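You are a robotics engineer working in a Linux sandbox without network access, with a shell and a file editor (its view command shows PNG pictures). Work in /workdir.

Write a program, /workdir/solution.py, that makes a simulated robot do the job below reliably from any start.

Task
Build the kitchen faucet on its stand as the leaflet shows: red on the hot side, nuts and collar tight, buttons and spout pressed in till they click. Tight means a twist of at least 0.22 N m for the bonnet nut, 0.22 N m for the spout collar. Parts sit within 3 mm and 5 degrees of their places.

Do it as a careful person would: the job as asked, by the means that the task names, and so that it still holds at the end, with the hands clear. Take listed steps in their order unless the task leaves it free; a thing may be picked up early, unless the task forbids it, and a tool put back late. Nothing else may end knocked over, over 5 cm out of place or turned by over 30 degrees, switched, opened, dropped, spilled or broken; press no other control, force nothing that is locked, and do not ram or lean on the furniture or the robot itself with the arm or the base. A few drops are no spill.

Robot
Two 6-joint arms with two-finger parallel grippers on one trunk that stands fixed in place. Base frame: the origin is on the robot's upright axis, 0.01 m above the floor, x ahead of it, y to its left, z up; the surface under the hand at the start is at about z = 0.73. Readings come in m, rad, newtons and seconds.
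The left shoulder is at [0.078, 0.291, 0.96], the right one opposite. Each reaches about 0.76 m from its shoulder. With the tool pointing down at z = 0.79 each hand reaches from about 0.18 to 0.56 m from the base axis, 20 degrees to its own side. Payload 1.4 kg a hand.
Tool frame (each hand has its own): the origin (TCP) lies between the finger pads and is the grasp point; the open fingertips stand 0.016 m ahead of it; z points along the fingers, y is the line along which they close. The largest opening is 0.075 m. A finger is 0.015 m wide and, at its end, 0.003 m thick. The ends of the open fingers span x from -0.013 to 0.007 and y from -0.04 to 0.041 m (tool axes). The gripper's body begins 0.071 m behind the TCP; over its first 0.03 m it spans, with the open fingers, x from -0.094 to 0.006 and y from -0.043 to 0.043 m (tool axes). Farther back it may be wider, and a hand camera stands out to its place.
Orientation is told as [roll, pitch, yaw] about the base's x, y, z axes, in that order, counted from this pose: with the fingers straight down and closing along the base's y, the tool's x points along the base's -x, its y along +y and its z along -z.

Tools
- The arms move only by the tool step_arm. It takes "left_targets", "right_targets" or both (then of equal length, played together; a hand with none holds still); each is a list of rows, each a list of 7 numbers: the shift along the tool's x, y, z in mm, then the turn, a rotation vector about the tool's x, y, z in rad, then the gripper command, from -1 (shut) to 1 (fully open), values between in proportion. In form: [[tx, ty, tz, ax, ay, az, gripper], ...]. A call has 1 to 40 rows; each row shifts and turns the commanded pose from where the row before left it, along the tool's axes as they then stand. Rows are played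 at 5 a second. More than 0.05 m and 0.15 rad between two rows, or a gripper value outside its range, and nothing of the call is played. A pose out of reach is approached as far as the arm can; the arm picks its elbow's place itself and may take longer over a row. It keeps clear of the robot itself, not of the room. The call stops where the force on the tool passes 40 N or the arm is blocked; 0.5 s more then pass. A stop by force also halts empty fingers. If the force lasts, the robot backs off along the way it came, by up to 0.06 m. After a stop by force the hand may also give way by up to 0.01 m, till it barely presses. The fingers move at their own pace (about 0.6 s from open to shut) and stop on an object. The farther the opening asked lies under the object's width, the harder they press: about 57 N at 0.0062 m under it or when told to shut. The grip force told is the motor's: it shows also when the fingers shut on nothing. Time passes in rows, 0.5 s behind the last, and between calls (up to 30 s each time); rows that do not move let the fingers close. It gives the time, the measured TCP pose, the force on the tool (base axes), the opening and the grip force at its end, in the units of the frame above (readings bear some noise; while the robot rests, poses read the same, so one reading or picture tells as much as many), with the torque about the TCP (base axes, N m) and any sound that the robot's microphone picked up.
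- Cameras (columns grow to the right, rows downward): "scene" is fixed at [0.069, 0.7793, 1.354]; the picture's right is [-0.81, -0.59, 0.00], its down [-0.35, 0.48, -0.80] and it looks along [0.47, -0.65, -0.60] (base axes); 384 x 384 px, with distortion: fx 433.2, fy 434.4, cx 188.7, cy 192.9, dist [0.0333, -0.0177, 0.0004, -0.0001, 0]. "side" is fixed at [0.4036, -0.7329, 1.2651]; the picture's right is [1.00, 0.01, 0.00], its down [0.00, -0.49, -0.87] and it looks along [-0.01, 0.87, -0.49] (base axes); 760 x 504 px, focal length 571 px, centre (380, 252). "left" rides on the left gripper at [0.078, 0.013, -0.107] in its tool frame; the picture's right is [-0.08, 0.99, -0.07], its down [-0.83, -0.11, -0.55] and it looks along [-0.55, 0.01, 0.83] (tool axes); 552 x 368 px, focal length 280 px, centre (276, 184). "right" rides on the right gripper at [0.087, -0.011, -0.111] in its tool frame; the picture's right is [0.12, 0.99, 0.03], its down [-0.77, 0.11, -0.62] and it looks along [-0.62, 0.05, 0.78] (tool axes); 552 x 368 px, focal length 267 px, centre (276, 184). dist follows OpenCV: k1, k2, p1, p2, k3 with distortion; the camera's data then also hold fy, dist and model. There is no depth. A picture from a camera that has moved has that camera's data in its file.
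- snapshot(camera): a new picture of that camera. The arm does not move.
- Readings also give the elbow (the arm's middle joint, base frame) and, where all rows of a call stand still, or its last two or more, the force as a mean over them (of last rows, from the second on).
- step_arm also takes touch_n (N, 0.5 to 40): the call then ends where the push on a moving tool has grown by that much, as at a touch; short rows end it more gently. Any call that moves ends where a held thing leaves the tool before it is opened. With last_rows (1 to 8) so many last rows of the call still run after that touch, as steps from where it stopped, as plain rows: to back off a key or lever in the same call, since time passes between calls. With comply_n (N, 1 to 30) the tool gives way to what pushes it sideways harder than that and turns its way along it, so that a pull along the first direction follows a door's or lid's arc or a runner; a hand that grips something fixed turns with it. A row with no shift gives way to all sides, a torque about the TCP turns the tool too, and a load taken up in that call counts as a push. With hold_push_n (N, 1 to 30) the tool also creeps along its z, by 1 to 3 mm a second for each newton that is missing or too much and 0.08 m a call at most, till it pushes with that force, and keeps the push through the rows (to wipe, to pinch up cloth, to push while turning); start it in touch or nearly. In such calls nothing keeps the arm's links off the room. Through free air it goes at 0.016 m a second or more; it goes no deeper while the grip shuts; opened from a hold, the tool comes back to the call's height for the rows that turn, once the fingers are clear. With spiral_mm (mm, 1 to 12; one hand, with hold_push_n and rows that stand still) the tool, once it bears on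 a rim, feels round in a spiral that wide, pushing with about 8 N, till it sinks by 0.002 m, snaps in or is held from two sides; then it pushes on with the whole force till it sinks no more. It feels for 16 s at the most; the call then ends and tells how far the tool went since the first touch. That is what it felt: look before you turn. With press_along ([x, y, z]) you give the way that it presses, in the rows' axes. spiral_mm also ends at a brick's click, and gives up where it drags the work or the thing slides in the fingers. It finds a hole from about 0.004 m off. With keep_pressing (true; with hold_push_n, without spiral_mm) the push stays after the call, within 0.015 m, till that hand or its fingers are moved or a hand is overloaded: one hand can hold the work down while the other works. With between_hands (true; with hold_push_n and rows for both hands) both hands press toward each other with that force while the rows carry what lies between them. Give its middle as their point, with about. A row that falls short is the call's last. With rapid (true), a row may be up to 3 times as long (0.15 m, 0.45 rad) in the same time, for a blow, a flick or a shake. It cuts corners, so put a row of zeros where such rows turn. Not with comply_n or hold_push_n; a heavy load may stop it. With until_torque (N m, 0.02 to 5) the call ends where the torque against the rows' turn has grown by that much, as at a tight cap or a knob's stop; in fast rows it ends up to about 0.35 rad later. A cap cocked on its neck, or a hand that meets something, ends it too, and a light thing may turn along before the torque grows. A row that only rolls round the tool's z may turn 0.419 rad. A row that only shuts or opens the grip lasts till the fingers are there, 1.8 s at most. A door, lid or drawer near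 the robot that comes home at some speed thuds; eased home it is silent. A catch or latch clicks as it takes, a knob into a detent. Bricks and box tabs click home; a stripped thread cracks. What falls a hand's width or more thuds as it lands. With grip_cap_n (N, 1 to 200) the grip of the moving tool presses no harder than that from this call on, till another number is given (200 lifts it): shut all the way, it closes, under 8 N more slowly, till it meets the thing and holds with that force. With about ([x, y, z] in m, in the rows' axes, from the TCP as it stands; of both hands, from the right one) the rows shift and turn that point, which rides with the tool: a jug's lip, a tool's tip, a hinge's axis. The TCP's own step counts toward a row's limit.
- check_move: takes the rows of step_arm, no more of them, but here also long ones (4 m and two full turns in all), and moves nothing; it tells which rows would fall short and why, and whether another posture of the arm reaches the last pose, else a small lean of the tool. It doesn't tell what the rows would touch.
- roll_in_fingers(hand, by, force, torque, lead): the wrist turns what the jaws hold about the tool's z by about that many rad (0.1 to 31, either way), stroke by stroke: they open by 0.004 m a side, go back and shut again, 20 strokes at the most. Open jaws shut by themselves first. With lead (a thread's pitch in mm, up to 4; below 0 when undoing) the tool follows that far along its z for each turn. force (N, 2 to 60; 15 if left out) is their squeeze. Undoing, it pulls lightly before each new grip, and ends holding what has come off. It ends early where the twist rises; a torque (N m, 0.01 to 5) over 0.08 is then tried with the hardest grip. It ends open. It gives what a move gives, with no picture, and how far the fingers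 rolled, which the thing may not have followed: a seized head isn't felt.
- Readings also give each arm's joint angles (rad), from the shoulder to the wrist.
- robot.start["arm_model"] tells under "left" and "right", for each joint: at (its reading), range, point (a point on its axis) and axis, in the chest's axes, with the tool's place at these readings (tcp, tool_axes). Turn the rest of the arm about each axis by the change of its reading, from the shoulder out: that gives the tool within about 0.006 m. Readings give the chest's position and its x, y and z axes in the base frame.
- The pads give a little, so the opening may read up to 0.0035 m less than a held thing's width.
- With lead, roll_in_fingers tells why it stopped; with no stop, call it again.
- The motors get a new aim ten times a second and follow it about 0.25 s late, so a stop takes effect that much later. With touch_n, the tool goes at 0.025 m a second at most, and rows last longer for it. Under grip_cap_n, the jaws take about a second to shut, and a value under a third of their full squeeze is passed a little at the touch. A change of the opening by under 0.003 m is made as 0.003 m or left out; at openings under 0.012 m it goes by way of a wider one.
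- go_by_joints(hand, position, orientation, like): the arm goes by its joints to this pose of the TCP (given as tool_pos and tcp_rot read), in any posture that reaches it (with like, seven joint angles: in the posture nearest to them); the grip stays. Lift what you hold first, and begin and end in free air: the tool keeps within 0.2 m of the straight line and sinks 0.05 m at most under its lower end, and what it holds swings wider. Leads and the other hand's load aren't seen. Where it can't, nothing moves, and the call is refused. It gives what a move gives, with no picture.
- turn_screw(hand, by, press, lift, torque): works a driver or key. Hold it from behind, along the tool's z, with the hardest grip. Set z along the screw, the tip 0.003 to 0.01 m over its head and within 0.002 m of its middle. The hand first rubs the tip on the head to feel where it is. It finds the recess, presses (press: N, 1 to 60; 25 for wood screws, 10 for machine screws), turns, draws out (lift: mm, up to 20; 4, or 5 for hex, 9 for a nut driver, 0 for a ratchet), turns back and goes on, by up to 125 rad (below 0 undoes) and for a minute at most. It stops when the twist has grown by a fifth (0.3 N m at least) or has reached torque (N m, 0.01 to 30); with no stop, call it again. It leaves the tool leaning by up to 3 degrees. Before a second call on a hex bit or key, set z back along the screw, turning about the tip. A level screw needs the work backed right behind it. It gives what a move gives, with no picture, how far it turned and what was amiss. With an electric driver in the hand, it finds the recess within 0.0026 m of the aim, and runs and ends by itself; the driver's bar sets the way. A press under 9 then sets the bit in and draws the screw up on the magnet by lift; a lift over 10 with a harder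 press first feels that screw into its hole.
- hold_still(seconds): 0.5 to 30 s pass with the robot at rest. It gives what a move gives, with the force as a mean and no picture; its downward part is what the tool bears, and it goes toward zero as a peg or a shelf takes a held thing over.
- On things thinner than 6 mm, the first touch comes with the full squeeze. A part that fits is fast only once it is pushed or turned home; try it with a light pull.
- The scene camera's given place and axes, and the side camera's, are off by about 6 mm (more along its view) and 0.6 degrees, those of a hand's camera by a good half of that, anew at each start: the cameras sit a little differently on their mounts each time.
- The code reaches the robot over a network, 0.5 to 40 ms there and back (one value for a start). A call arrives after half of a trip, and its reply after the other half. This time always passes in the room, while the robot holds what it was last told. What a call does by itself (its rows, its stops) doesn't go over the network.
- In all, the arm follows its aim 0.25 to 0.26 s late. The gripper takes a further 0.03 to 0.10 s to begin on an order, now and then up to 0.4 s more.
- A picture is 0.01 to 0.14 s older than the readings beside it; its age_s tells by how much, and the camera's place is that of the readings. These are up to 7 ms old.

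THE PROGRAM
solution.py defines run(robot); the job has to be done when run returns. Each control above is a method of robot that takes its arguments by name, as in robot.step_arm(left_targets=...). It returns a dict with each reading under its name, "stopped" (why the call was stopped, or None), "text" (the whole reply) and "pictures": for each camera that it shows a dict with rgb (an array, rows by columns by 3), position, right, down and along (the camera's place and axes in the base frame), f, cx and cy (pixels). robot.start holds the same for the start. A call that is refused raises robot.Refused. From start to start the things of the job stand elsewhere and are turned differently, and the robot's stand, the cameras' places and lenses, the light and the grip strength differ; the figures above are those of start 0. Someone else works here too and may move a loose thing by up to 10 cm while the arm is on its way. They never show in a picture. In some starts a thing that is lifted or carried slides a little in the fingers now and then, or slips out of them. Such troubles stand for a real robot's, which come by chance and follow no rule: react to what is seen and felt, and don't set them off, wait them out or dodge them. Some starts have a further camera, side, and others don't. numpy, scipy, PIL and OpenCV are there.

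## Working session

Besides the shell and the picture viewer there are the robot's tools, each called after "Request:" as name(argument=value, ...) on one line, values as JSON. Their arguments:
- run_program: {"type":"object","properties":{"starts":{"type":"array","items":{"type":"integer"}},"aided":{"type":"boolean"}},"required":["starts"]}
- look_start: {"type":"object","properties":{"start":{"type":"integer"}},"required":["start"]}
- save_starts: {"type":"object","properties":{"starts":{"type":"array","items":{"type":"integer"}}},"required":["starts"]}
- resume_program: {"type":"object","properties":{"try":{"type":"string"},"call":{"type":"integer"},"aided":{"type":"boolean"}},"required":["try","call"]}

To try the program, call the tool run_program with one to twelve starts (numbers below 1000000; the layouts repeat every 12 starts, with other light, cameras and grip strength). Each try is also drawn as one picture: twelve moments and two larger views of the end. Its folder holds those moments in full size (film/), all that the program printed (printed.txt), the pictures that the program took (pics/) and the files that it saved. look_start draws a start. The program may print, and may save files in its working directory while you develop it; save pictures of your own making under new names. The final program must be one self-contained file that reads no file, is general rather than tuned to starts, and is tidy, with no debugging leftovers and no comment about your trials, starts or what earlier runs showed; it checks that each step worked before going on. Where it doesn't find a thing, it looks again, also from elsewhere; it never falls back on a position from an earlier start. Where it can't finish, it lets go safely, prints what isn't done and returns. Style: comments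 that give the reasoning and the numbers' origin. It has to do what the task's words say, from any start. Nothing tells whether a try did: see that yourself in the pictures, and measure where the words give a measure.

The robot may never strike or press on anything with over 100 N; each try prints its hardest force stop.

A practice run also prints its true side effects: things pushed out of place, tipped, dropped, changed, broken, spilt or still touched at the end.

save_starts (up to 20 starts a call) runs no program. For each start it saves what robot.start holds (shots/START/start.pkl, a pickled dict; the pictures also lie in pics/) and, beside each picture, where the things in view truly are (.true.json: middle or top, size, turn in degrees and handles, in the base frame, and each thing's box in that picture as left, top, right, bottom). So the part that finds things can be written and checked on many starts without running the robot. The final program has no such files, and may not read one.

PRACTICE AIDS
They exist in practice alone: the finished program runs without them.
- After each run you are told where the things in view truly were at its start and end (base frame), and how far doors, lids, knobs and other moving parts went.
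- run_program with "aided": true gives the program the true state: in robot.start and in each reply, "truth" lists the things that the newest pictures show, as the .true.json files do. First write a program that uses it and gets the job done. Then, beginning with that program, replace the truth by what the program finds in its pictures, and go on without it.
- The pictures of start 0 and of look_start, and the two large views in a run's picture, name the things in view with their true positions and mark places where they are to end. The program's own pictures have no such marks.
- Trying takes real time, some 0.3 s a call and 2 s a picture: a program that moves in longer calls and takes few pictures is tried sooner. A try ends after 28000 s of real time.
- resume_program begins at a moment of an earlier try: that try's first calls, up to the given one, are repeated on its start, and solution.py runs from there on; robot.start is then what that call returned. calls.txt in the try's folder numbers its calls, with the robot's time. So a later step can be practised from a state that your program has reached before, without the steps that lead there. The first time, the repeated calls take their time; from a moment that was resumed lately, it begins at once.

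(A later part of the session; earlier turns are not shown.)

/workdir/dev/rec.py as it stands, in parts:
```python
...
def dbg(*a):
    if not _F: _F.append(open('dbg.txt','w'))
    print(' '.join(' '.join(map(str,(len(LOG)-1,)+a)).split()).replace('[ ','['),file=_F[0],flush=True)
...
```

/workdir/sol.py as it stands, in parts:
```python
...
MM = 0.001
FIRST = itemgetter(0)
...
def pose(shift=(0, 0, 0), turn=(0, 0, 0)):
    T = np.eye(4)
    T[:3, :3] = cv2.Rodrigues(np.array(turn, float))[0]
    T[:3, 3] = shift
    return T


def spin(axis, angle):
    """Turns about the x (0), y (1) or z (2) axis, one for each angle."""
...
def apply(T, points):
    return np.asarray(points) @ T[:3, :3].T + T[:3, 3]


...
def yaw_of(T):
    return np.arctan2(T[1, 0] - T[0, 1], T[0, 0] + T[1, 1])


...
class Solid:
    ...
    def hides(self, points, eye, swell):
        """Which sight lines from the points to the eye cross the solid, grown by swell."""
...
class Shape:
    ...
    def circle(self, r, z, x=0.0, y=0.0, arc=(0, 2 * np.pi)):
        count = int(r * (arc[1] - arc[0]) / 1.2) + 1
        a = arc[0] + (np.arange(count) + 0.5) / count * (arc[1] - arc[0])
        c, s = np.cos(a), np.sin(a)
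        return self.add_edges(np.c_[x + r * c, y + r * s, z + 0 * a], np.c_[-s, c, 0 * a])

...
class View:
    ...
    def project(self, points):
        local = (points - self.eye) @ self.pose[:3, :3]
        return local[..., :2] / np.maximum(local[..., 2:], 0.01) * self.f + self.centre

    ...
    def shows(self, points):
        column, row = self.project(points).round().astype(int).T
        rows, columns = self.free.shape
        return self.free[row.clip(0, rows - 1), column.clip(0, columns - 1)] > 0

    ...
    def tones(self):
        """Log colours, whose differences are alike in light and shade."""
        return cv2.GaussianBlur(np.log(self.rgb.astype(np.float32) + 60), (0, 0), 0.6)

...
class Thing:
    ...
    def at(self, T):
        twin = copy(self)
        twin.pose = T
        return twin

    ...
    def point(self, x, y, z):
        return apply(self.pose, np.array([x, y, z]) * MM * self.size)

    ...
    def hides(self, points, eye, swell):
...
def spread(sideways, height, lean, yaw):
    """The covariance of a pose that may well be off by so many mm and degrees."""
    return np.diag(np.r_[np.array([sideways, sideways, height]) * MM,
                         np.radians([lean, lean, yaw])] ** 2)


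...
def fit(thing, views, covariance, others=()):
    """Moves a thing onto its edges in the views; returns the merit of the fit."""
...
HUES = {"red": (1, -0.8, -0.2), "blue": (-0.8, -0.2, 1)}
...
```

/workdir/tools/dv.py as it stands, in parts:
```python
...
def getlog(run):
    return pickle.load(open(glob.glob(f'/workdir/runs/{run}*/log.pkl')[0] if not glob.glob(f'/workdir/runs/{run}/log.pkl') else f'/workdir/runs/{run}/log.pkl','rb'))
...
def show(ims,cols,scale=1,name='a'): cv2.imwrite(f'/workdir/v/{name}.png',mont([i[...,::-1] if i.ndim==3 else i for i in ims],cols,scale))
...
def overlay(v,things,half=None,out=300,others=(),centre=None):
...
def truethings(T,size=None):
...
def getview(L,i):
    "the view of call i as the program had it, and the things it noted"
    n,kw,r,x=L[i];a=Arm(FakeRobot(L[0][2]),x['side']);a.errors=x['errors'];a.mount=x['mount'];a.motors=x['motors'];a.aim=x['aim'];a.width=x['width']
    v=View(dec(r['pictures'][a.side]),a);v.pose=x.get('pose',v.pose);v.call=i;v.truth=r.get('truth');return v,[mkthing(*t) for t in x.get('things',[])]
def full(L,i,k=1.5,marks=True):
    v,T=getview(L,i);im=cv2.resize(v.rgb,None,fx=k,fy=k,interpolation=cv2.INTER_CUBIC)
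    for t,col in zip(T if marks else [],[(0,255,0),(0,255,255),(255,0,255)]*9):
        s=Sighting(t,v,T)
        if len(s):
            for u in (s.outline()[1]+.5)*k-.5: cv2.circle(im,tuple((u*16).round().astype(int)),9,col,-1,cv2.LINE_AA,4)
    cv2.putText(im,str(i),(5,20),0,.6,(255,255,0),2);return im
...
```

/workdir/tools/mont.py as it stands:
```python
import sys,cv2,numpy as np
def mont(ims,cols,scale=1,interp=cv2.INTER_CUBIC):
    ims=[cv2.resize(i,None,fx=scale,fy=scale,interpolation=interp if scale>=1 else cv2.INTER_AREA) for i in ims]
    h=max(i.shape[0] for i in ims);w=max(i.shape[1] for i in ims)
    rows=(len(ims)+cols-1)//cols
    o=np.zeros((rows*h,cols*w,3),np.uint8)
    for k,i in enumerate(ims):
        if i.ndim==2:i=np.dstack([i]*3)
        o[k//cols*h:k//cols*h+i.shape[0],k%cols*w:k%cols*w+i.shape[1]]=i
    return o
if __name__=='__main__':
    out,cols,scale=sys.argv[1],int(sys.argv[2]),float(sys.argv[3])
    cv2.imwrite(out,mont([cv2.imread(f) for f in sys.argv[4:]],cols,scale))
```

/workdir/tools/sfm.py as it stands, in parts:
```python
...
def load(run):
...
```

```bash
cd /workdir && cat src/70_plan.py src/90_job.py; cat dv.py 2>/dev/null | head -150 || true; ls . tools dev
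```

```text
# ---------------------------------------------------------------------------------------------
# Choosing grips and ways
# ---------------------------------------------------------------------------------------------

def hand_pieces(arm, width):
    """Corners of the fingers, the gripper, the wrist and the camera, a cube of 21 mm."""
    wrist = Shape().turned([(32, -100), (32, -200)], x=-44).solids[0].points
    cube = apply(arm.mount, np.array(list(product((-12, 12), repeat=3))) * MM)
    return hand_solids(width) + [wrist, cube]


@cache
def hand_skin(arm, width):
    """Points on the hand, opened by so many mm, and on the camera's stick."""
    spacings = np.r_[np.repeat([3, 8, 14, 16], 2), 20, 12] * MM
    return np.vstack([*map(skin_of, hand_pieces(arm, width * MM), spacings),
                      np.linspace(arm.mount[:3, 3], arm.mount[:3, 3] * UP, 8)])


THREADED = ("nut", "collar")
FINGERTIP = np.array([(1.5, 0, 16), (6.6, 0, 16), (-3.5, 0, 16)]) * MM  # its middle and its ends


class Grip:
    """The tool's pose in a part's frame (given in mm and degrees) and the part's width there.

    The hand tilts about the line along which it closes, which leaves the pads upright and
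    lengthens the reach. The fingertips' lowest edge comes to lie at the given height."""

    def __init__(self, part, width, height, yaw, tilt, x=0.0, y=0.0, cost=0.0):
        self.tilt, self.width = np.radians(tilt), width * MM * part.size
        self.tool = spin(2, np.radians(yaw)) @ spin(1, -self.tilt) @ FINGERS_DOWN
        tip = apply(self.tool, FINGERTIP)
        if part.kind == "spout":  # taken high over the table, so with the pads' middle
            tip = 0.3 * tip[:1]
        self.tool[:3, 3] = np.array([x, y, height]) * MM * part.size - [*tip[0, :2], tip[:, 2].min()]
        self.cost = cost
        # The way (tool axes) on which the open hand comes and goes; the spout's arc is overhead.
        self.away = -UP if part.kind == "spout" else self.tool[2, :3]

    def backed(self, tool, distance):
        return tool @ pose(self.away * distance)


def grips_for(part, fine):
    tilts, yaws = range(-10, 60, 5), range(0, 360, 15)
    if part.kind == "plate":  # off its middle, its weight twists the grip
        across = [Grip(part, 58, 2.5, 90, tilt, y=y, cost=(y / 40) ** 2)
                  for tilt in range(-20, 50, 5) for y in range(-110, 111, 10)]
        # With one finger in an end hole the hand can tilt outward, and reaches much farther.
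        return across + [Grip(part, 16, 0, yaw, tilt, y=121, cost=3) for tilt in tilts
                         for yaw in (0, 180) if not fine]
    if part.kind == "cartridge":  # by the neck, which stays out of the valve body
        return [Grip(part, 14.4, 29, yaw, tilt) for tilt in tilts for yaw in yaws[:12]]
    if part.kind == "lever":  # by the hub, with no finger on the handle
        tips = np.vstack([skin_of(corners, MM) for corners in hand_solids(38 * MM)[:2]])
        grips = [Grip(part, 38, 1.5, yaw, tilt) for tilt in tilts for yaw in yaws]
        return [grip for grip in grips
                if part.shape.solids[2].distance(apply(grip.tool, tips)).min() > 3 * fine * MM]
    if part.kind == "spout":  # by the riser or the arc, whose far side only serves to turn it
        return [Grip(part, 19.4, z, yaw, tilt, cost=0.5) for z in (50, 65, 85, 105)
                for tilt in range(20, 66, 5) for yaw in yaws] + \
               [Grip(part, 19.4, 113 + 55 * np.sin(a), yaw, tilt, x=55 * np.cos(a) - 55,
                     cost=a + 12 * (a > 1))
                for a in (0.1, 0.4, 0.7, 1.6, 2.3) for tilt in range(-20, 70, 5) for yaw in (0, 180)]
    width, heights = {"nut": (38.2, [3, 7]), "collar": (42.8, [4, 9]), "button": (21.8, [1]),
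                      "bell": (49, [19, 11])}[part.kind]
    # At a tilt of 15 degrees the wrist stands right over the part and can turn it far.
    return [Grip(part, width, z, 0, tilt, cost=0.3 * k + (part.kind in THREADED) * (tilt / 15 - 1) ** 2)
            for tilt in tilts for k, z in enumerate(heights)]


def lifted(T, height):
    return pose(UP * height) @ T


def strain(arm, tools):
    """A cost of tool poses that grows toward the joints' ends, and is endless beyond."""
    q = inverse(arm.base, tools)
    slack = arm.slack(q)
    cost = (np.maximum(0.25 - slack, 0) / 0.2) ** 2 + 0.1 * q[..., 5] ** 2 + 0.5 * q[..., 4] ** 2
    cost += (np.maximum(0.8 - bend_of(q), 0) / 0.2) ** 2  # a stretched arm moves coarsely
    return np.where(slack > 0.04, cost, np.inf)


def crowding(scene, arm, part, tool, away, opening):
    """A cost for want of room round a hand that comes to a pose from so far away (tool axes)."""
    skin = hand_skin(arm, opening)
    tips, back = skin[skin[:, 2] >= -0.045], skin[skin[:, 2] < -0.045]
    room = min(scene.clearance(apply(tool, tips), part), apply(tool, back)[:, 2].min() - scene.table)
    for shift in np.linspace(0, away, round(norm(away) / 0.02) + 1):
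        if room > -MM:
            room = min(room, scene.clearance(apply(tool, back + shift), part) - 4 * MM)
    return (max(8 * MM - room, 0) / (3 * MM)) ** 2 if room > -MM else np.inf


def blindness(scene, arm, part, at, tool):
    """A cost for what the other things hide of a part at a pose from the hand's camera."""
    marks, eye = part.at(at).marks, (tool @ arm.mount)[:3, 3]
    hidden = np.any([thing.hides(marks, eye, -MM) for thing in scene.things if thing is not part],
                    axis=0).mean()
    return 20 * hidden ** 3 if hidden < 0.8 else np.inf


def sameness(scene, tools):
    """A cost for being like tool poses that have failed: another try should be a different one."""
    return sum(3 * np.exp(-norm(norm((tools - failed)[..., :3, :] * [3, 3, 3, 30])) ** 2)
               for failed in scene.failed_tools)


def best_turn(scene, arm, part, at, grip, rise, exact=True, limit=np.inf):
    """Of the tool poses that have a part at a pose in a grip: (cost, tool, opening) of the best.

    The hand must be able to rise from there, and should have room with its fingers open.
    Unless exact, the part may be turned about its axis."""
    @cache
    def own_cost(opening):
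        skin = hand_skin(arm, opening)
        room = part.at(inv(grip.tool)).distance(skin)
        behind = room[skin[:, 2] < -0.045].min()
        return (max(9 * MM - behind, 0) / (3 * MM)) ** 2 if room.min() > 2 * MM else np.inf

    period = PERIODS.get(part.kind) if exact or part.kind == "plate" else None
    turns = wrap(np.arange(0, 2 * np.pi - 0.01, period or np.pi / 12))
    tools = at @ spin(2, turns) @ grip.tool
    costs = np.maximum(strain(arm, tools), strain(arm, lifted(tools, rise)))
    costs += (part.kind == "spout") * turns ** 2 + sameness(scene, tools)
    foot = (inv(grip.tool @ arm.mount) @ [0, 0, -0.015, 1])[1:3]  # must be in the picture
    costs += (max(abs(foot[0] / foot[1]) - 0.45, 0) / 0.1) ** 2
    best = (np.inf, None, None)
    for k, (spare, cost) in product(np.argsort(costs), ((20, 0), (12, 0.5), (7, 1.5))):
        cost, opening = cost + costs[k], min(round(grip.width / MM + spare), 75)
        if cost < limit:
            cost += own_cost(opening)
        if cost < limit:
            cost += crowding(scene, arm, part, tools[k], 0.04 * grip.away, opening)
        if cost < limit:
            cost += blindness(scene, arm, part, tools[k] @ inv(grip.tool), tools[k])
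        if cost < limit:
            best, limit = (cost, tools[k], opening * MM), cost
    return best


def plan_carry(scene, part, start, goal, rise, fine=True, exact=False, limit=40):
    """The best way to take a part at one pose and have it at another in the same grip, as
    (cost, arm, grip). For fine work the camera has to look steeply down."""
    best = (np.inf, None, None)
    for grip in sorted(grips_for(part, fine), key=lambda grip: grip.cost + abs(grip.tilt)):
        for arm in scene.arms:
            cost = grip.cost + (grip.tilt / (0.4 if fine else 1.0)) ** 4
            for at, up, same, weight in ((goal, rise, fine or exact, 1 + fine),
                                         (start, draw_out(scene, part), True, 1)):
                if cost < limit and at is not None:
                    cost += weight * best_turn(scene, arm, part, at, grip, up, same,
                                               (limit - cost) / weight)[0]
            if cost < limit:
                best, limit = (cost, arm, grip), cost
    return best


def ease_of(scene, part, at, limit=40):
    """The cost of just taking a part at a pose."""
    return plan_carry(scene, part, at, None, 0, False, limit=limit)[0]


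def plan_slide(scene, part, limit):
    """The best way to slide a part, with the shut fingertips on its top, to where it can be
    taken: (cost, arm, tool pose, shift). For this the hand may lean any way."""
    top = part.point(0, 0, part.shape.skin[:, 2].max() / MM)
    leans = np.array([pose(top, (a, b, 0)) for a, b in product(np.arange(-6, 7) * 0.21, repeat=2)
                      if np.hypot(a, b) < 1.3])
    tools = (leans[:, None] @ spin(2, np.arange(18) * np.pi / 9) @ FINGERS_DOWN
             @ pose(-FINGERTIP[0])).reshape(-1, 4, 4)
    corners = np.clip(tools[:, 2:3, :2] / 0.1, -1, 1) * [5 * MM, 3 * MM]  # the tips' lowest one
    tools[:, :3, 3] += (tools[:, :3, :2] * corners).sum(axis=2)

    def hand_cost(arm, tool, shift):
        tool = pose(shift) @ tool
        cost = float(strain(arm, tool)) + 3 * sameness(scene, tool)
        for away in (0.04 * tool[2, :3], -0.12 * UP):  # straight up, and back along the fingers
            if cost < 30:
                cost += crowding(scene, arm, part, tool, away, 0)
        if cost < 30:
            cost += blindness(scene, arm, part, pose(shift) @ part.pose, tool)
        return cost if cost < 30 else np.inf

    hands = sorted([(hand_cost(arm, tool, 0 * UP) + 2 * (tool[2, 2] + 1), arm, tool)
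                    for arm in scene.arms for tool in tools[strain(arm, tools) < 10]],
                   key=FIRST)[:30]
    best, body = (np.inf, None, None, None), apply(part.pose, part.shape.skin * part.size)
    for length, angle in product((0.02, 0.035, 0.055, 0.08), np.arange(16) * np.pi / 8):
        shift = length * np.array([np.cos(angle), np.sin(angle), 0]) @ scene.stand.pose[:3, :3].T
        room = scene.clearance(body + np.linspace(0, 1, 9)[:, None, None] * shift, part)
        if not hands or room[1:].min() < min(room[0] - MM, 3 * MM) or 40 * length > limit:
            continue
        cost, arm, tool = min([((cost + max(hand_cost(arm, tool, shift * t) for t in (0.5, 1))) / 4
                                + 40 * length, arm, tool) for cost, arm, tool in hands], key=FIRST)
        if cost < limit:
            cost += ease_of(scene, part, pose(shift) @ part.pose, limit - cost)
        if cost < limit:
            best, limit = (cost, arm, tool, shift), cost
    return best


def draw_out(scene, part):
    """How far straight up a part comes free; the spout stands deep in its block."""
    return 0.05 if part.kind == "spout" and part.place[2] < scene.table + 0.02 else 0.02


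def free_places(scene, part, arms, count):
    """Poses on bare wood, best first, where these arms can take a part with ease."""
    if part.kind == "plate":  # too long for that: across two of the valve bodies
        return [scene.stand.pose @ pose(np.array([0, y, RIM]) * MM * part.size) for y in (50, -50)]
    spots = scene.table_spots
    room = scene.clearance(spots[:, None] + 0.008 * UP, part, 0.12) \
        - norm(part.shape.skin[:, :2]).max()
    costs = (np.maximum(0.06 - room, 0) / 0.02) ** 2 + 2 * norm(spots - part.place) \
        + sum(((norm(spots[:, :2] - arm.foot[:2]) - 0.36) / 0.11) ** 4 for arm in arms)
    costs[(room < 0.01) | (scene.clearance(spots[:, None] + 0.12 * UP, far=0.12) < 0.11)] = np.inf
    places = []
    while len(places) < count and np.isfinite(costs.min()):
        places.append(pose(spots[costs.argmin()]))
        costs[norm(spots - spots[costs.argmin()]) < 0.06] = np.inf
    return places


# ---------------------------------------------------------------------------------------------
# The job
# ---------------------------------------------------------------------------------------------

# The leaflet's steps as (kind, colour, side), with +1 for the hot side.
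STEPS = [("plate", None, 0), ("cartridge", "red", 1), ("cartridge", "blue", -1),
         ("nut", None, 1), ("nut", None, -1), ("collar", None, 0),
         ("bell", None, 1), ("bell", None, -1), ("lever", None, 1), ("lever", None, -1),
         ("button", "red", 1), ("button", "blue", -1), ("spout", None, 0)]
# A fit or a plan that has nothing to go on ends in one of the latter two.
FAILURES = (Trouble, ValueError, IndexError)
MOST_FAILURES = 8  # at one step


def survey(arms):
    """Calibrates the arms and finds the things; each one found improves the calibration."""
    try:
        scene = Scene(arms, sweep(arms, 0))
    except Trouble as trouble:
        print(f"Looking again, since {trouble}.")
        scene = Scene(arms, sweep(arms, 3))
    for _ in range(2):
        scene.find(scene.views)
        scene.adjust()
    scene.find_tall_things()
    seek_out(scene, scene.views, TABLE_AREA, 6)
    del scene.wanted["strip", None]  # only wanted as a look-alike of the parts
    scene.things += [under for thing in scene.things for under in scene.support(thing)]
    scene.find_tall_things()
    scene.find_table_spots()
    return scene


def locate(seat):
    """The part for a seat. One that got lost is sought on the seat, where it was last, and
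    then everywhere."""
    def seek_on_seat():
        with suppress(Trouble):
            seat.inspect(1)
            scene.things.append(seat.part)

    scene, views = seat.scene, []
    lost = scene.last_seen.get(seat.name)
    if seat.begun and seat.name in scene.missing:
        seat.begun = False
        seek_on_seat()
    if lost and seat.name in scene.missing:
        seek_out(scene, views, lost.place[:2] + [[-0.18], [0.18]], 3)
    if seat.name in scene.missing:
        seek_out(scene, views, TABLE_AREA, 8)
    if seat.part and seat.name in scene.missing:
        seek_on_seat()
    parts = [thing for thing in scene.things if thing.name == seat.name]
    if not parts:
        raise Trouble(f"the {seat.name[0]} is not to be found")
    return max(parts, key=lambda part: (seat.bears(part),
                                        seat.side * scene.stand.local(part.place)[1]))


AWKWARD = 5  # the cost from which on it may pay to move a part before it is fitted


def make_way(scene, cost_now, limit):
    """Turns the spout in its block if that brings some cost under a limit."""
    best = (limit, None)
    for spout in [thing for thing in scene.things if thing.kind == "spout"]:
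        stands = spout.pose
        for turn in np.radians([45, -45, 70, -70, 25, -25]):
            spout.pose = goal = stands @ spin(2, turn)
            then = cost_now(best[0])
            spout.pose = stands
            if then < best[0]:
                cost, arm, grip = plan_carry(scene, spout, stands, goal, 0, False, True, 80)
                best = min(best, (then + cost / 4, arm, spout, grip, turn), key=FIRST)
    if best[1]:
        dbg('MAKE WAY', round(best[0], 1), best[1].side, round(np.degrees(best[3].tilt)), np.degrees(best[4]))
        swivel(scene, *best[1:])
    return bool(best[1])


def set_free(scene, part):
    """Makes room round a part that is hard to take. False if there is no need or no way."""
    cost = min(ease_of(scene, part, part.pose), 40)
    if cost < AWKWARD + 2:
        return False
    if make_way(scene, lambda limit: ease_of(scene, part, part.pose, limit), cost - 4):
        return True
    if part.kind in ("cartridge", "plate"):  # the one would topple, the other leave its rest
        return False
    then, arm, tool, shift = plan_slide(scene, part, cost - 4)
    if cost > 20 and then > AWKWARD + 2 and make_way(
            scene, lambda limit: plan_slide(scene, part, limit)[0], min(then - 1, cost - 4)):
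        return True
    if not arm:
        return False
    dbg('FREE', round(then, 1), arm.side, round(np.degrees(np.arccos(-tool[2, 2]))), shift * 1000, bend_of(inverse(arm.base, tool)).round(2))
    slide(scene, arm, part, tool, shift)
    return True


def relay(seat, part, cost):
    """Moves a part to a place from which either hand can fit it at less than that cost."""
    scene = seat.scene
    nearest = [min(scene.arms, key=lambda arm: norm(arm.foot - place))
               for place in (part.place, seat.pose[:3, 3])]
    for place in free_places(scene, part, nearest, 3):
        first, arm, grip = plan_carry(scene, part, part.pose, place, 0.03, False)
        if arm:
            there = best_turn(scene, arm, part, place, grip, 0.03, False)[1] @ inv(grip.tool)
            second = plan_carry(scene, part, there, seat.pose, seat.rise)[0]
            if first + second < cost - 2.5:
                dbg('RELAY', place[:2, 3] * 1000, arm.side, round(np.degrees(grip.tilt)), round(first, 1), round(second, 1))
                pick_up(scene, arm, part, grip)
                set_down(scene, arm, place)
                return True
    return False


def take(seat):
    """Gets the seat's part into a hand, on or over the seat. Returns the arm, or nothing if
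    the part was only brought nearer."""
    scene, fine = seat.scene, seat.name[0] != "spout"  # the spout is turned once it stands
    for arm in scene.arms:
        if arm.load:
            sight_grip(arm)
            break
    else:
        part = seat.part = locate(seat)
        rise, fine = (0.01, True) if seat.bears(part) else (seat.rise, fine)

        def plan(limit):
            return plan_carry(scene, part, part.pose, seat.pose, rise, fine, limit=limit)

        cost, arm, grip = plan(60)
        dbg('PART', part, round(cost, 1), arm and (arm.side, round(np.degrees(grip.tilt))))
        if cost > AWKWARD and part.kind == "spout":
            if make_way(scene, lambda limit: plan(limit)[0], min(cost, 40) - 4):
                return None
        elif cost > AWKWARD and not seat.bears(part):
            if set_free(scene, part) or relay(seat, part, cost):
                return None
        if not arm:
            raise Trouble(f"no hand can take the {part} where it is")
        if seat.bears(part):
            grasp(scene, arm, part, grip)
            return arm
        pick_up(scene, arm, part, grip)
    hover(scene, arm, seat.pose, seat.rise, fine)
    return arm


def recover(seat, keep_hold):
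    """After a failed step: draws the hands clear and notes if the part's place is unknown.
    A part that is not to be kept in the hand is set down; the spout stands best in the collar."""
    scene, part = seat.scene, seat.part
    stays = not seat.rise or part and part.kind == "spout" and not keep_hold \
        and norm(gap(part.pose, seat.pose)[:3]) < 0.015
    for arm in scene.arms:
        if arm.load and arm.width > 2 * MM and not stays:
            arm.follow([raised(arm, arm.q, seat.rise * t) for t in (0.25, 0.5, 0.75, 1)], pace=0.4)
            for place in [] if keep_hold and arm.holds else free_places(scene, part, [arm], 3):
                with suppress(Trouble):
                    return set_down(scene, arm, place)
            return
        if not arm.parked:
            let_go(arm)
    if part and part not in scene.things:
        scene.lose(part)


def install(seat):
    """Fits a seat's part until it is seen to be home; one that is there already is checked."""
    failures, placed = 0, bool(seat.part)
    for _ in range(14):
        try:
            if placed and seat.is_filled():
                return
            placed = arm = take(seat)
            if arm:
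                Fitting(seat, arm).finish()
        except FAILURES as trouble:
            failures, placed = failures + 1, False
            dbg('TROUBLE', trouble if isinstance(trouble, Trouble) else traceback.format_exc())
            if failures == MOST_FAILURES:
                raise
            with suppress(*FAILURES):
                recover(seat, keep_hold=failures % 2 or seat.name[0] == "spout")
    raise Trouble("it does not go home")


def run(robot):
    arms, seat, done = [Arm(robot, side) for side in ("left", "right")], None, 0
    try:
        scene = survey(arms)
        hot, seats = scene.hot_side(), {}
        for kind, colour, side in STEPS:
            seat = seats[kind, side] = Seat(scene, kind, colour, side * hot)
            dbg(keep(scene, n=done, hot=hot))
            install(seat)
            if kind == "button":  # pressing it can turn its lever, which has some play
                seat = seats["lever", side]
                seat.reopen()
                install(seat)
            done += 1
    except FAILURES as trouble:
        left = ", ".join(f"{colour or ''} {kind}".strip() for kind, colour, _ in STEPS[done:])
        print(f"Stopped, since {trouble}. Not fitted: {left}.")
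        if seat:
            with suppress(*FAILURES):
                recover(seat, keep_hold=False)
    else:
        print("The faucet is built.")
    for arm in arms if seat else ():
        with suppress(*FAILURES):
            travel(scene, arm, arm.parking)
.:
__pycache__
dev
lib0.py
pics
py
runs
shots
sol.py
solution.py
src
start0
tools
v

dev:
m1.py
m10.py
m2.py
m3.py
m4.py
m5.py
m6.py
m7.py
m8.py
m9.py
rec.py

tools:
all.sh
bias.py
both.sh
build.sh
d.sh
dv.py
ed.py
expo.py
g.sh
lay.sh
lint.py
mont.py
moves.py
resume.sh
seq.py
sfm.py
starts.py
t.sh
trk.py
```

```bash
cd /workdir && cat tools/dv.py dev/rec.py tools/build.sh dev/m8.py; ls runs | tail -40; df -h . | tail -1
```

```text
import sys,pickle,glob;sys.path[:0]=['/workdir','/workdir/tools']
from sol import *
import sol
from mont import mont
np.set_printoptions(precision=1,suppress=True,linewidth=200)
def getlog(run):
    return pickle.load(open(glob.glob(f'/workdir/runs/{run}*/log.pkl')[0] if not glob.glob(f'/workdir/runs/{run}/log.pkl') else f'/workdir/runs/{run}/log.pkl','rb'))
def dec(p): return {**p,'rgb':cv2.imdecode(np.frombuffer(p['rgb'],np.uint8),1)}
def show(ims,cols,scale=1,name='a'): cv2.imwrite(f'/workdir/v/{name}.png',mont([i[...,::-1] if i.ndim==3 else i for i in ims],cols,scale))
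sol.dbg=print
class FakeRobot:
    def __init__(s,st): s.start=st
def loadviews(run,raw=True):
    "views with uncalibrated poses (raw) or as the program had them"
    L=getlog(run);rb=FakeRobot(L[0][2]);arms={h:Arm(rb,h) for h in('left','right')};V=[]
    for i,(n,kw,r,x) in enumerate(L):
        if 'time' in r:
            for a in arms.values(): a.read(r)
        if 'cp' in x:
            T=np.eye(4);T[:3,:3]=x['cR'];T[:3,3]=x['cp'];arms[x['h']].aim=inverse(arms[x['h']].base,T)
        if n=='snapshot' and kw['camera'] in arms:
            a=arms[kw['camera']]
            if 'aim' in x: a.aim=x['aim']
            if not raw: a.offset=x['offset'];a.mount=x['mount']
            v=View(dec(r['pictures'][a.side]),a);v.call=i;v.x=x;v.truth=r.get('truth');V.append(v)
    return L,list(arms.values()),V
def overlay(v,things,half=None,out=300,others=(),centre=None):
    S=[Sighting(t,v,list(others)+list(things)) for t in things]
    P=[s.outline()[1] for s in S]
    c=centre if centre is not None else ((P[0].min(0)+P[0].max(0))/2 if len(P[0]) else v.project(things[0].place))
    if half is None: half=np.ptp(P[0],axis=0).max()/2+8 if len(P[0]) else 50
    k=out/(2*half);M=np.array([[k,0,out/2-k*c[0]],[0,k,out/2-k*c[1]]])
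    im=cv2.warpAffine(v.rgb,M,(out,out),flags=cv2.INTER_CUBIC)
    for p,col in zip(P,[(0,255,0),(0,255,255),(255,0,255)]*20):
        for u in p@M[:,:2].T+M[:,2]: cv2.circle(im,tuple((u*16).round().astype(int)),10,col,-1,cv2.LINE_AA,4)
    return np.ascontiguousarray(im[::-1,::-1])
import warnings;warnings.filterwarnings('ignore',message='.*slice.*')
def ortho(T,z,xr,yr,k,W):
    x,y=np.meshgrid(np.arange(-xr,xr,1/k),np.arange(-yr,yr,1/k),indexing='ij');P=apply(T,np.stack([-x,-y,z+0*x],-1)*MM);a=[];
    for v in W:
        p=v.project(P).astype(np.float32);im=cv2.remap(v.rgb,p,None,1).astype(np.float32);im[cv2.remap(v.free,p,None,0)==0]=np.nan;a.append(im)
    im=np.nan_to_num(np.nanmean(a,0)).astype(np.uint8);im[::10*k,::4]=255;im[::4,::10*k]=255;return im
def groups(pairs,reach=1.2,minn=15):
    "pairs: list of Sighting; per edge group the sideways(out)/up correction in mm"
    sh=pairs[0].thing.shape;gid=np.repeat(np.arange(len(sh.groups)),sh.groups);rows=[]
    for s in pairs:
        if not len(s):continue
        t,v=s.thing,s.view;w,p,n=s.outline();e=sh.edges[s.index]
        d=np.where(e[:,6:]!=0,unit(s.points-e[:,:3]),unit(np.cross(e[:,3:6],UP)))@t.pose[:3,:3].T
        rows.append((s,p,n,gid[s.index],np.c_[((v.project(w+d*MM)-p)*n).sum(1),((v.project(w+t.pose[:3,2]*MM)-p)*n).sum(1)]))
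    X=np.zeros((len(sh.groups),2));G=np.concatenate([r[3] for r in rows]);J=np.vstack([r[4] for r in rows])
    for it in range(6):
        o,m=map(np.concatenate,zip(*[s.peaks(p+n*(j*X[g]).sum(1)[:,None],n,reach if it<3 else .9) for s,p,n,g,j in rows]))
        for g in set(G):
            k=G==g;A=J[k]*m[k,None];X[g]+=np.linalg.solve(A.T@A+np.eye(2)*.3,A.T@(o[k]*m[k]))
    for g in sorted(set(G)):
        e=sh.edges[gid==g];c=e[:,:3].mean(0)/MM;k=G==g
        if k.sum()>=minn: print(f"  {t.kind} g{g} c=({c[0]:.1f},{c[1]:.1f},{c[2]:.1f})",f"sil {e[0,6]/MM:.1f}" if e[0,6] else ('line' if abs(e[0,3:6]@e[len(e)//3,3:6])>.999 else f"r={norm(e[:,:3]/MM-c).mean():.1f}"),f"n={k.sum()} m={m[k].mean():.2f} out {X[g,0]:+.1f} up {X[g,1]:+.1f}")
def truethings(T,size=None):
    "truth list -> Things"
    out=[]
    if size is None: size=[t['size'][0]/.2615 for t in T if 'plate' in t['name']][0]
    for t in T:
        k=t['name'].split()[-1];c=np.array(t['centre']);a=np.radians(t['yaw'])
        if k in('leaflet','carton'):continue
        c[2]=t['foot_top_z'][0]
        if k in('plate','cartridge','spout'):a+=np.pi/2
        P=pose(c,[0,0,a])
        if k=='lever':P=P@pose([-.0255*size,0,0])
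        if k=='spout':P=P@pose([.0535*size,0,0])
        out.append(Thing(k,P,size,{'hot':'red','cold':'blue'}.get(t['name'].split()[0])));out[-1].tilt=t['tilt']
    return out
def mkthing(k,P,size,c,added):
    t=Thing(k,P,size,c)
    for kk,T in added:t.shape=t.shape.joined(SHAPES[kk],T)
    return t
def getview(L,i):
    "the view of call i as the program had it, and the things it noted"
    n,kw,r,x=L[i];a=Arm(FakeRobot(L[0][2]),x['side']);a.errors=x['errors'];a.mount=x['mount'];a.motors=x['motors'];a.aim=x['aim'];a.width=x['width']
    v=View(dec(r['pictures'][a.side]),a);v.pose=x.get('pose',v.pose);v.call=i;v.truth=r.get('truth');return v,[mkthing(*t) for t in x.get('things',[])]
def full(L,i,k=1.5,marks=True):
    v,T=getview(L,i);im=cv2.resize(v.rgb,None,fx=k,fy=k,interpolation=cv2.INTER_CUBIC)
    for t,col in zip(T if marks else [],[(0,255,0),(0,255,255),(255,0,255)]*9):
        s=Sighting(t,v,T)
        if len(s):
            for u in (s.outline()[1]+.5)*k-.5: cv2.circle(im,tuple((u*16).round().astype(int)),9,col,-1,cv2.LINE_AA,4)
    cv2.putText(im,str(i),(5,20),0,.6,(255,255,0),2);return im
class Replay:
    "gives the logged replies in order"
    class Refused(Exception):pass
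    def __init__(s,L): s.L=L;s.i=0;s.start=L[0][2]
    def __getattr__(s,n):
        def f(**kw):
            s.i+=1;m,_,r,_=s.L[s.i];assert m==n,(s.i,m,n)
            return {**r,'pictures':{c:dec(p) for c,p in r['pictures'].items()}}
        return f
def swept(run):
    L=getlog(run);R=Replay(L);arms=[Arm(R,h) for h in('left','right')];return L,arms,sweep(arms)
def alltruth(L,upto=66):
    T={}
    for e in L[:upto]:
        for t in e[2].get('truth') or []:
            if not any(k[0]==t['name'] and norm(np.array(k[1:])-t['centre'][:2])<.01 for k in T):T[(t['name'],*t['centre'][:2])]=t
    return truethings(list(T.values()))
import resource
def mem(): return resource.getrusage(0).ru_maxrss//1024
def newrobot(arms):
    r=Shape().box(-150, 177, -447, 447, 795, 872)
    for a in arms:r.turned([(74, 860), (74, 1050)], *a.foot[:2] / MM)
    return r.solids
def state(run,key=None):
    "the scene kept at a STATE call"
    g=dict(vars(sol));exec(open('/workdir/dev/rec.py').read().split('def keep')[1].join(['import pickle\ndef keep','']).split('job=run')[0],g)
    L=getlog(run);D=pickle.load(open(f'/workdir/runs/{run}/states.pkl','rb'));key=key or min(D)
    S,more=g['restore'](FakeRobot({**L[0][2],**{k:v for e in L[:key+1] for k,v in e[2].items() if k[:5] in('left_','right')}}),D[key]);S.robot=newrobot(S.arms)
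    if key==min(D):S.find_table_spots()
    else:S.table_spots=state(run).table_spots
    return S
def scene_at(n,step):
    "layout n, planned up to that step (parts taken in y order)"
    import os
    f=f'/tmp/e_{n}.pkl';d=sol.dbg;sol.dbg=lambda*a:0
    if not os.path.exists(f):
        S,T=pickle.load(open(f'/tmp/d_008_start{n}.pkl','rb'))
        for t in T:
            if not any(t.name==u.name and norm((t.place-u.place)[:2])<.02 for u in S.things):t.pose[2,3]=S.table;S.things.append(t)
        S.wanted=Counter();S.last_seen={};S.find_tall_things();S.hot_side();S.find_table_spots();S.views=S.rays=[];pickle.dump(S,open(f,'wb'))
    S=pickle.load(open(f,'rb'));sol.dbg=d
    S.wanted=Counter();S.last_seen={};S.failed_tools=[];S.robot=newrobot(S.arms)
    for a in S.arms:a.jaws=1;a.grip=None
    for t in S.things:t.shape=SHAPES[t.kind]
    S.things+=[Thing('rest',lifted(t.pose,-.012),t.size) for t in S.things if t.kind=='plate']
    for k,c,y in STEPS[:step+1]:
        seat=Seat(S,k,c,y);p=locate(seat)
        if (k,c,y)==STEPS[step]:return S,seat,p
        S.things.remove(p);S.stand.shape=S.stand.carrying(p.at(seat.pose)).shape

# ---- development only
import pickle, time, traceback, base64, zlib
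np.set_printoptions(precision=1,suppress=True,linewidth=200)
LOG=[];_T0=time.time();_F=[];STATES={}
def dbg(*a):
    if not _F: _F.append(open('dbg.txt','w'))
    print(' '.join(' '.join(map(str,(len(LOG)-1,)+a)).split()).replace('[ ','['),file=_F[0],flush=True)
def note(view,*things):
    LOG[view.call][3]['pose']=view.pose.copy()
    LOG[view.call][3].setdefault('things',[]).extend((t.kind,t.pose.copy(),t.size,t.colour,list(getattr(t.shape,'added',[]))) for t in things)
class Rec:
    def __init__(s,r): s._r=r;s.start=r.start;s.Refused=r.Refused;s._add('start',{},r.start)
    def _add(s,n,kw,r):
        d=dict(r);d['pictures']={c:{**p,'rgb':cv2.imencode('.png',p['rgb'])[1].tobytes()} for c,p in r.get('pictures',{}).items()}
        LOG.append([n,kw,d,{}])
        ex=[l for l in r['text'].split('\n') if not l.startswith(('time','left_','right_','chest','left joints','right joints','taken','stops so far'))]
        if ex: dbg('   >>',n,ex)
    def __getattr__(s,n):
        def f(**kw):
            r=getattr(s._r,n)(**kw);s._add(n,kw,r);return r
        return f
_look=Arm.look;_play=Arm.play
def _look2(self,*a,**k):
    v=_look(self,*a,**k);LOG[-1][3].update(side=self.side,q=v.q.copy(),errors=self.errors.copy(),mount=self.mount.copy(),width=v.width,aim=self.aim.copy(),motors=self.motors.copy(),pose=v.pose.copy());v.call=len(LOG)-1;return v
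def _play2(self,aims,**k):
    m=self.motors.copy()
    try: _play(self,aims,**k)
    finally: LOG[-1][3].update(side=self.side,before=m,aims=np.array(aims),after=self.motors.copy(),load=self.load and self.load.kind,by=traceback.extract_stack()[-2].name)
Arm.look=_look2;Arm.play=_play2
def truth(part):
    "truth of the same kind nearest to the part: xy mm, foot over table, yaw, tilt"
    table=min(t['foot_top_z'][0] for e in LOG for t in e[2].get('truth') or [{'foot_top_z':[9]}])
    for e in LOG[::-1]:
        if e[0]=='snapshot':
            c=[t for t in e[2].get('truth') or [] if t['name'].endswith(part.kind)]
            if not c:return None
            t=min(c,key=lambda t:norm(t['centre']-part.place));return 'T',round(t['centre'][0]*1000),round(t['centre'][1]*1000),round((t['foot_top_z'][0]-table)*1000),t['yaw'],t['tilt']
def keep(scene,**more):
    "state for a resumed try"
    tt=lambda t:(t.kind,t.pose,t.size,t.colour,list(getattr(t.shape,'added',[])))
    STATES[len(LOG)-1]=pickle.dumps(dict(arms=[{**{k:getattr(a,k) for k in('errors','mount','hold','jaws','aim')},'load':a.load and tt(a.load)} for a in scene.arms],things=[tt(t) for t in scene.things],robot=[f.points for f in scene.robot],tall=[f.points for f in scene.tall_things],bare=scene.table_spots[:,:2].astype('f2'),wanted=dict(scene.wanted),last_seen=[tt(t) for t in scene.last_seen.values()],plain={k:v for k,v in vars(scene).items() if np.isscalar(v)},more=more))
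    dbg('STATE',more)
def mkthing(k,P,size,c,added):
    t=Thing(k,P,size,c)
    for kk,T in added:t.shape=t.shape.joined(SHAPES[kk],T)
    return t
_joined=Shape.joined
def _joined2(self,o,T):
    b=_joined(self,o,T);b.added=list(getattr(self,'added',[]))+[([k for k in SHAPES if SHAPES[k] is o][0],T)];return b
Shape.joined=_joined2
def restore(robot,blob):
    d=pickle.loads(blob);arms=[Arm(robot,h) for h in('left','right')]
    for a,s in zip(arms,d['arms']):
        vars(a).update(s);a.load=a.load and mkthing(*a.load);a.jaws=s.get('grip',a.jaws);a.grip=None
    S=Scene.__new__(Scene);vars(S).update(d['plain']);S.arms=arms;S.views=[];S.things=[mkthing(*t) for t in d['things']];S.stand=S.things[0];S.fitted=[Thing(k,S.stand.pose@pose(T[:3,3]*S.size,rotvec(T[:3,:3])),S.size) for k,T in d['things'][0][4]];S.robot=[Solid(p) for p in d.get('robot') or d['fixtures']];S.tall_things=[Solid(p) for p in d.get('tall',[])];S.table_spots=np.c_[d['bare'][:,:2].astype(float),np.full(len(d['bare']),S.table)];S.failed_tools=[];S.last_seen={(t[0],t[3]):mkthing(*t) for t in d.get('last_seen',[])};S.wanted=Counter(d.get('wanted') or [s[:2] for s in STEPS[d['more'].get('n',0):]])
    return S,d['more']
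job=run
def run(robot):
    import threading,_thread
    dog=threading.Timer(6000,_thread.interrupt_main);dog.daemon=True;dog.start()
    try: main(Rec(robot))
    except BaseException: dbg(traceback.format_exc());print(traceback.format_exc()[-80:])
    finally: dog.cancel();dbg('real s',round(time.time()-_T0));pickle.dump(LOG,open('log.pkl','wb'));pickle.dump(STATES,open('states.pkl','wb'))
cd /workdir; cat src/*.py > sol.py
if [ -n "$1" ]; then cat sol.py dev/rec.py "$@" > solution.py; else cp sol.py solution.py; fi
python3 -m py_compile solution.py

MOST_FAILURES=4
def main(robot):
    if 'BLOB' not in globals(): return job(robot)
    S,more=restore(robot,BLOB)
    hot=more.get('hot',1)
    for n,(kind,colour,y) in list(enumerate(STEPS))[more['n']:LAST+1]:
        keep(S,n=n,hot=hot);install(Seat(S,kind,colour,y*hot))
        if kind=='button':
            seat=Seat(S,'lever',None,y*hot);seat.part=[t for t in S.fitted if t.kind=='lever' and seat.bears(t)][0];seat.begun=seat.looks=1;seat.reopen();install(seat)
    for a in S.arms:travel(S,a,a.parking)
    print('DONE')
030_start3
030_start4
030_start5
030_start7
030_start9
031_start26
031_start28
031_start32
031_start33
031_start35
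032_start2
032_start26
033_start38
033_start43
033_start44
033_start46
033_start47
034_start44
035_start44
036_start37
036_start41
036_start42
036_start56
036_start58
037_start42
038_start60
038_start62
038_start63
038_start67
038_start71
040_start72
040_start74
040_start75
040_start80
040_start82
041_start73
041_start76
041_start77
041_start81
041_start92
/dev/vda        252G   13G   69G  16% /
```

```bash
cd /workdir && cat > /tmp/cq.py <<'E'
from dv import *
import os
out=[]
for run in sorted(os.listdir('runs')):
    if run<'031' or not os.path.exists(f'runs/{run}/log.pkl'):continue
    L=getlog(run)
    loose={int(l.split()[0]) for l in open(f'runs/{run}/dbg.txt') if ' loose ' in l and 'cartridge' in l}
    for i in sorted(loose):
        try:v,T=getview(L,i)
        except Exception as e:continue
        if not T or not v.truth:continue
        c=[t for t in truethings(v.truth,T[0].size) if t.name==T[0].name]
        if not c:continue
        v.arm.robot=None
        out.append((run,i,v,T[0],yaw_of(c[0].pose)))
pickle.dump(out,open('/tmp/cq.pkl','wb'));print(len(out))
for run,i,v,t,y in out:
    d=np.degrees((yaw_of(t.pose)-y+np.pi/2)%np.pi-np.pi/2)
    if abs(d)>12:print(run,i,t,round(d))
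E
timeout 560 ./py /tmp/cq.py
```

```text
201
041_start73 125 red cartridge -88
041_start73 137 red cartridge -86
041_start76 122 red cartridge 36
041_start76 130 red cartridge 36
041_start76 133 red cartridge 37
```

```bash
cd /workdir && cat > /tmp/cq2.py <<'E'
from dv import *
D=pickle.load(open('/tmp/cq.pkl','rb'))
LUGS=np.array(list(product((-13.5,-12.5,-11.5,11.5,12.5,13.5),(-1.5,0,1.5),(20,21.5,23))))*MM
def lug_evidence(t,views,others):
    pts=apply(t.pose,LUGS*t.size);other=t.at(t.pose@spin(2,np.pi/2));tot=0;n=0
    for v in views:
        hue=v.tones@np.float32(HUES[t.colour])
        seen=v.shows(pts)&~other.hides(v.eye+1.5*(pts-v.eye),v.eye,0.7*MM)
        c,r=v.project(np.r_[[t.point(0,0,20)],pts[seen]]).round().astype(int).T
        h=hue[r.clip(0,367),c.clip(0,551)]-np.median(hue)
        tot+=(np.clip(h[1:]/h[0],0,1)-.5).sum();n+=seen.sum()
    return tot,n,h[0]
bad=[]
for run,i,v,t,y in D:
    d=np.degrees((yaw_of(t.pose)-y+np.pi/2)%np.pi-np.pi/2)
    if abs(d)>60:t=t.at(t.pose@spin(2,np.pi/2))
    u=t.at(t.pose@spin(2,np.pi/2))
    a,b=lug_evidence(t,[v],[]),lug_evidence(u,[v],[])
    ma=fit(copy(t),[v],spread(.7,.7,.2,3));mb=fit(copy(u),[v],spread(.7,.7,.2,3))
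    bad.append((a[0]-b[0],ma-mb,run,i,str(t),np.round(a,2),np.round(b,2),v,t))
bad.sort(key=FIRST)
for b in bad[:12]:print(round(b[0],1),round(b[1],3),*b[2:7])
print(np.percentile([b[0] for b in bad],[5,25,50,75]),np.percentile([b[1]*100 for b in bad],[0,5,25,50,75]))
show([overlay(b[7],[b[8]],out=220) for b in bad[:8]]+[overlay(b[7],[b[8]],out=220) for b in bad if b[2]=='041_start76'][:4],4)
E
timeout 560 ./py /tmp/cq2.py
```

```text
-5.4 -0.002 031_start35 134 red cartridge [ 0.  0. -0.] [ 5.4 54.  -0. ]
-3.4 -0.013 038_start71 153 red cartridge [ 0.   0.  -0.1] [ 3.4 54.  -0.1]
0.8 -0.007 038_start71 149 red cartridge [ 0.   0.  -0.1] [-0.8 54.  -0.1]
1.2 -0.013 038_start71 156 red cartridge [ 0.   0.  -0.1] [-1.2 54.  -0.1]
2.4 0.038 036_start37 192 red cartridge [0.  0.  0.6] [-2.4 50.   0.6]
3.7 0.056 033_start46 230 blue cartridge [ 3.2 19.   0.5] [-0.5  1.   0.5]
4.5 0.044 038_start63 148 red cartridge [0.  0.  0.6] [-4.5 54.   0.6]
4.7 0.038 033_start43 167 red cartridge [0.  0.  0.6] [-4.7 51.   0.6]
4.7 0.048 038_start63 144 red cartridge [0.  0.  0.5] [-4.7 54.   0.5]
4.7 0.032 036_start37 186 red cartridge [0.  0.  0.6] [-4.8 48.   0.6]
5.0 0.057 033_start47 201 red cartridge [0.  0.  0.6] [-5.  54.   0.6]
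5.1 0.05 033_start47 199 red cartridge [0.  0.  0.6] [-5.1 54.   0.6]
[ 5.  10.6 17.1 21.7] [-2.1  0.7  3.6  4.6  5.7]
```

View /workdir/v/a.png

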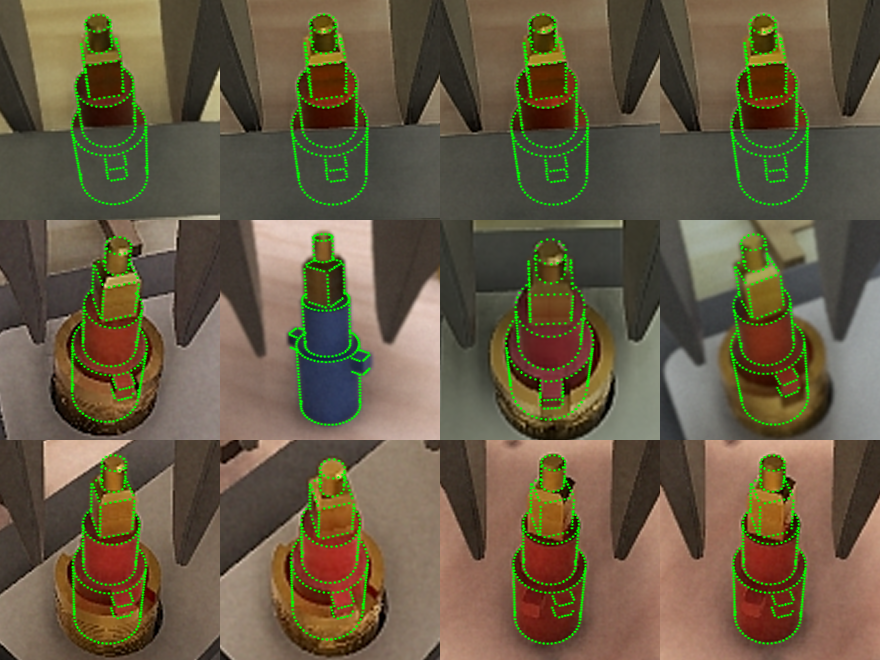

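```bash
cd /workdir && cat > /tmp/sh.py <<'E'
from dv import *
ims=[]
for run,i in [('031_start35',134),('038_start71',153),('041_start77',547),('038_start71',140)]:
    L=getlog(run)
    while L[i][0]!='snapshot':i-=1
    v,T=getview(L,i);im=v.rgb.copy()
    for x,z,col in[(177,872,(255,0,0)),(160,860,(0,255,0)),(150,860,(0,0,255))]:
        P=v.project(np.c_[np.full(400,x),np.linspace(-447,447,400),np.full(400,z)]*MM)
        for u in P:cv2.circle(im,tuple(u.round().astype(int).tolist()),1,col,-1)
    ims.append(im);print(v.eye*1000,T[0].place*1000)
show(ims,2,.9)
E
./py /tmp/sh.py; grep -n "\.robot\b\|tall_things" src/*.py | grep -v "self.robot\.\|arm.robot\."
```

```text
[433.9 364.5 883.2] [526.9 376.3 745.8]
[433.1 368.4 887.9] [526.5 377.2 746. ]
[147.  386.4 913. ] [207.6 402.6 733.4]
[363.9 420.4 919.6] [460.9 260.3 782.5]
src/20_arm.py:41:        self.robot, self.side = robot, side
src/60_find.py:156:        self.robot, self.tall_things = robot.solids, []
src/60_find.py:300:        least = np.min([solid.distance(points) for solid in self.robot + self.tall_things], axis=0)
src/60_find.py:309:    def find_tall_things(self):
src/60_find.py:312:        self.tall_things = []
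src/60_find.py:328:                self.tall_things.append(Solid(np.r_[group, group * [1, 1, 0] + UP * self.table]))
src/90_job.py:26:    scene.find_tall_things()
src/90_job.py:30:    scene.find_tall_things()
```

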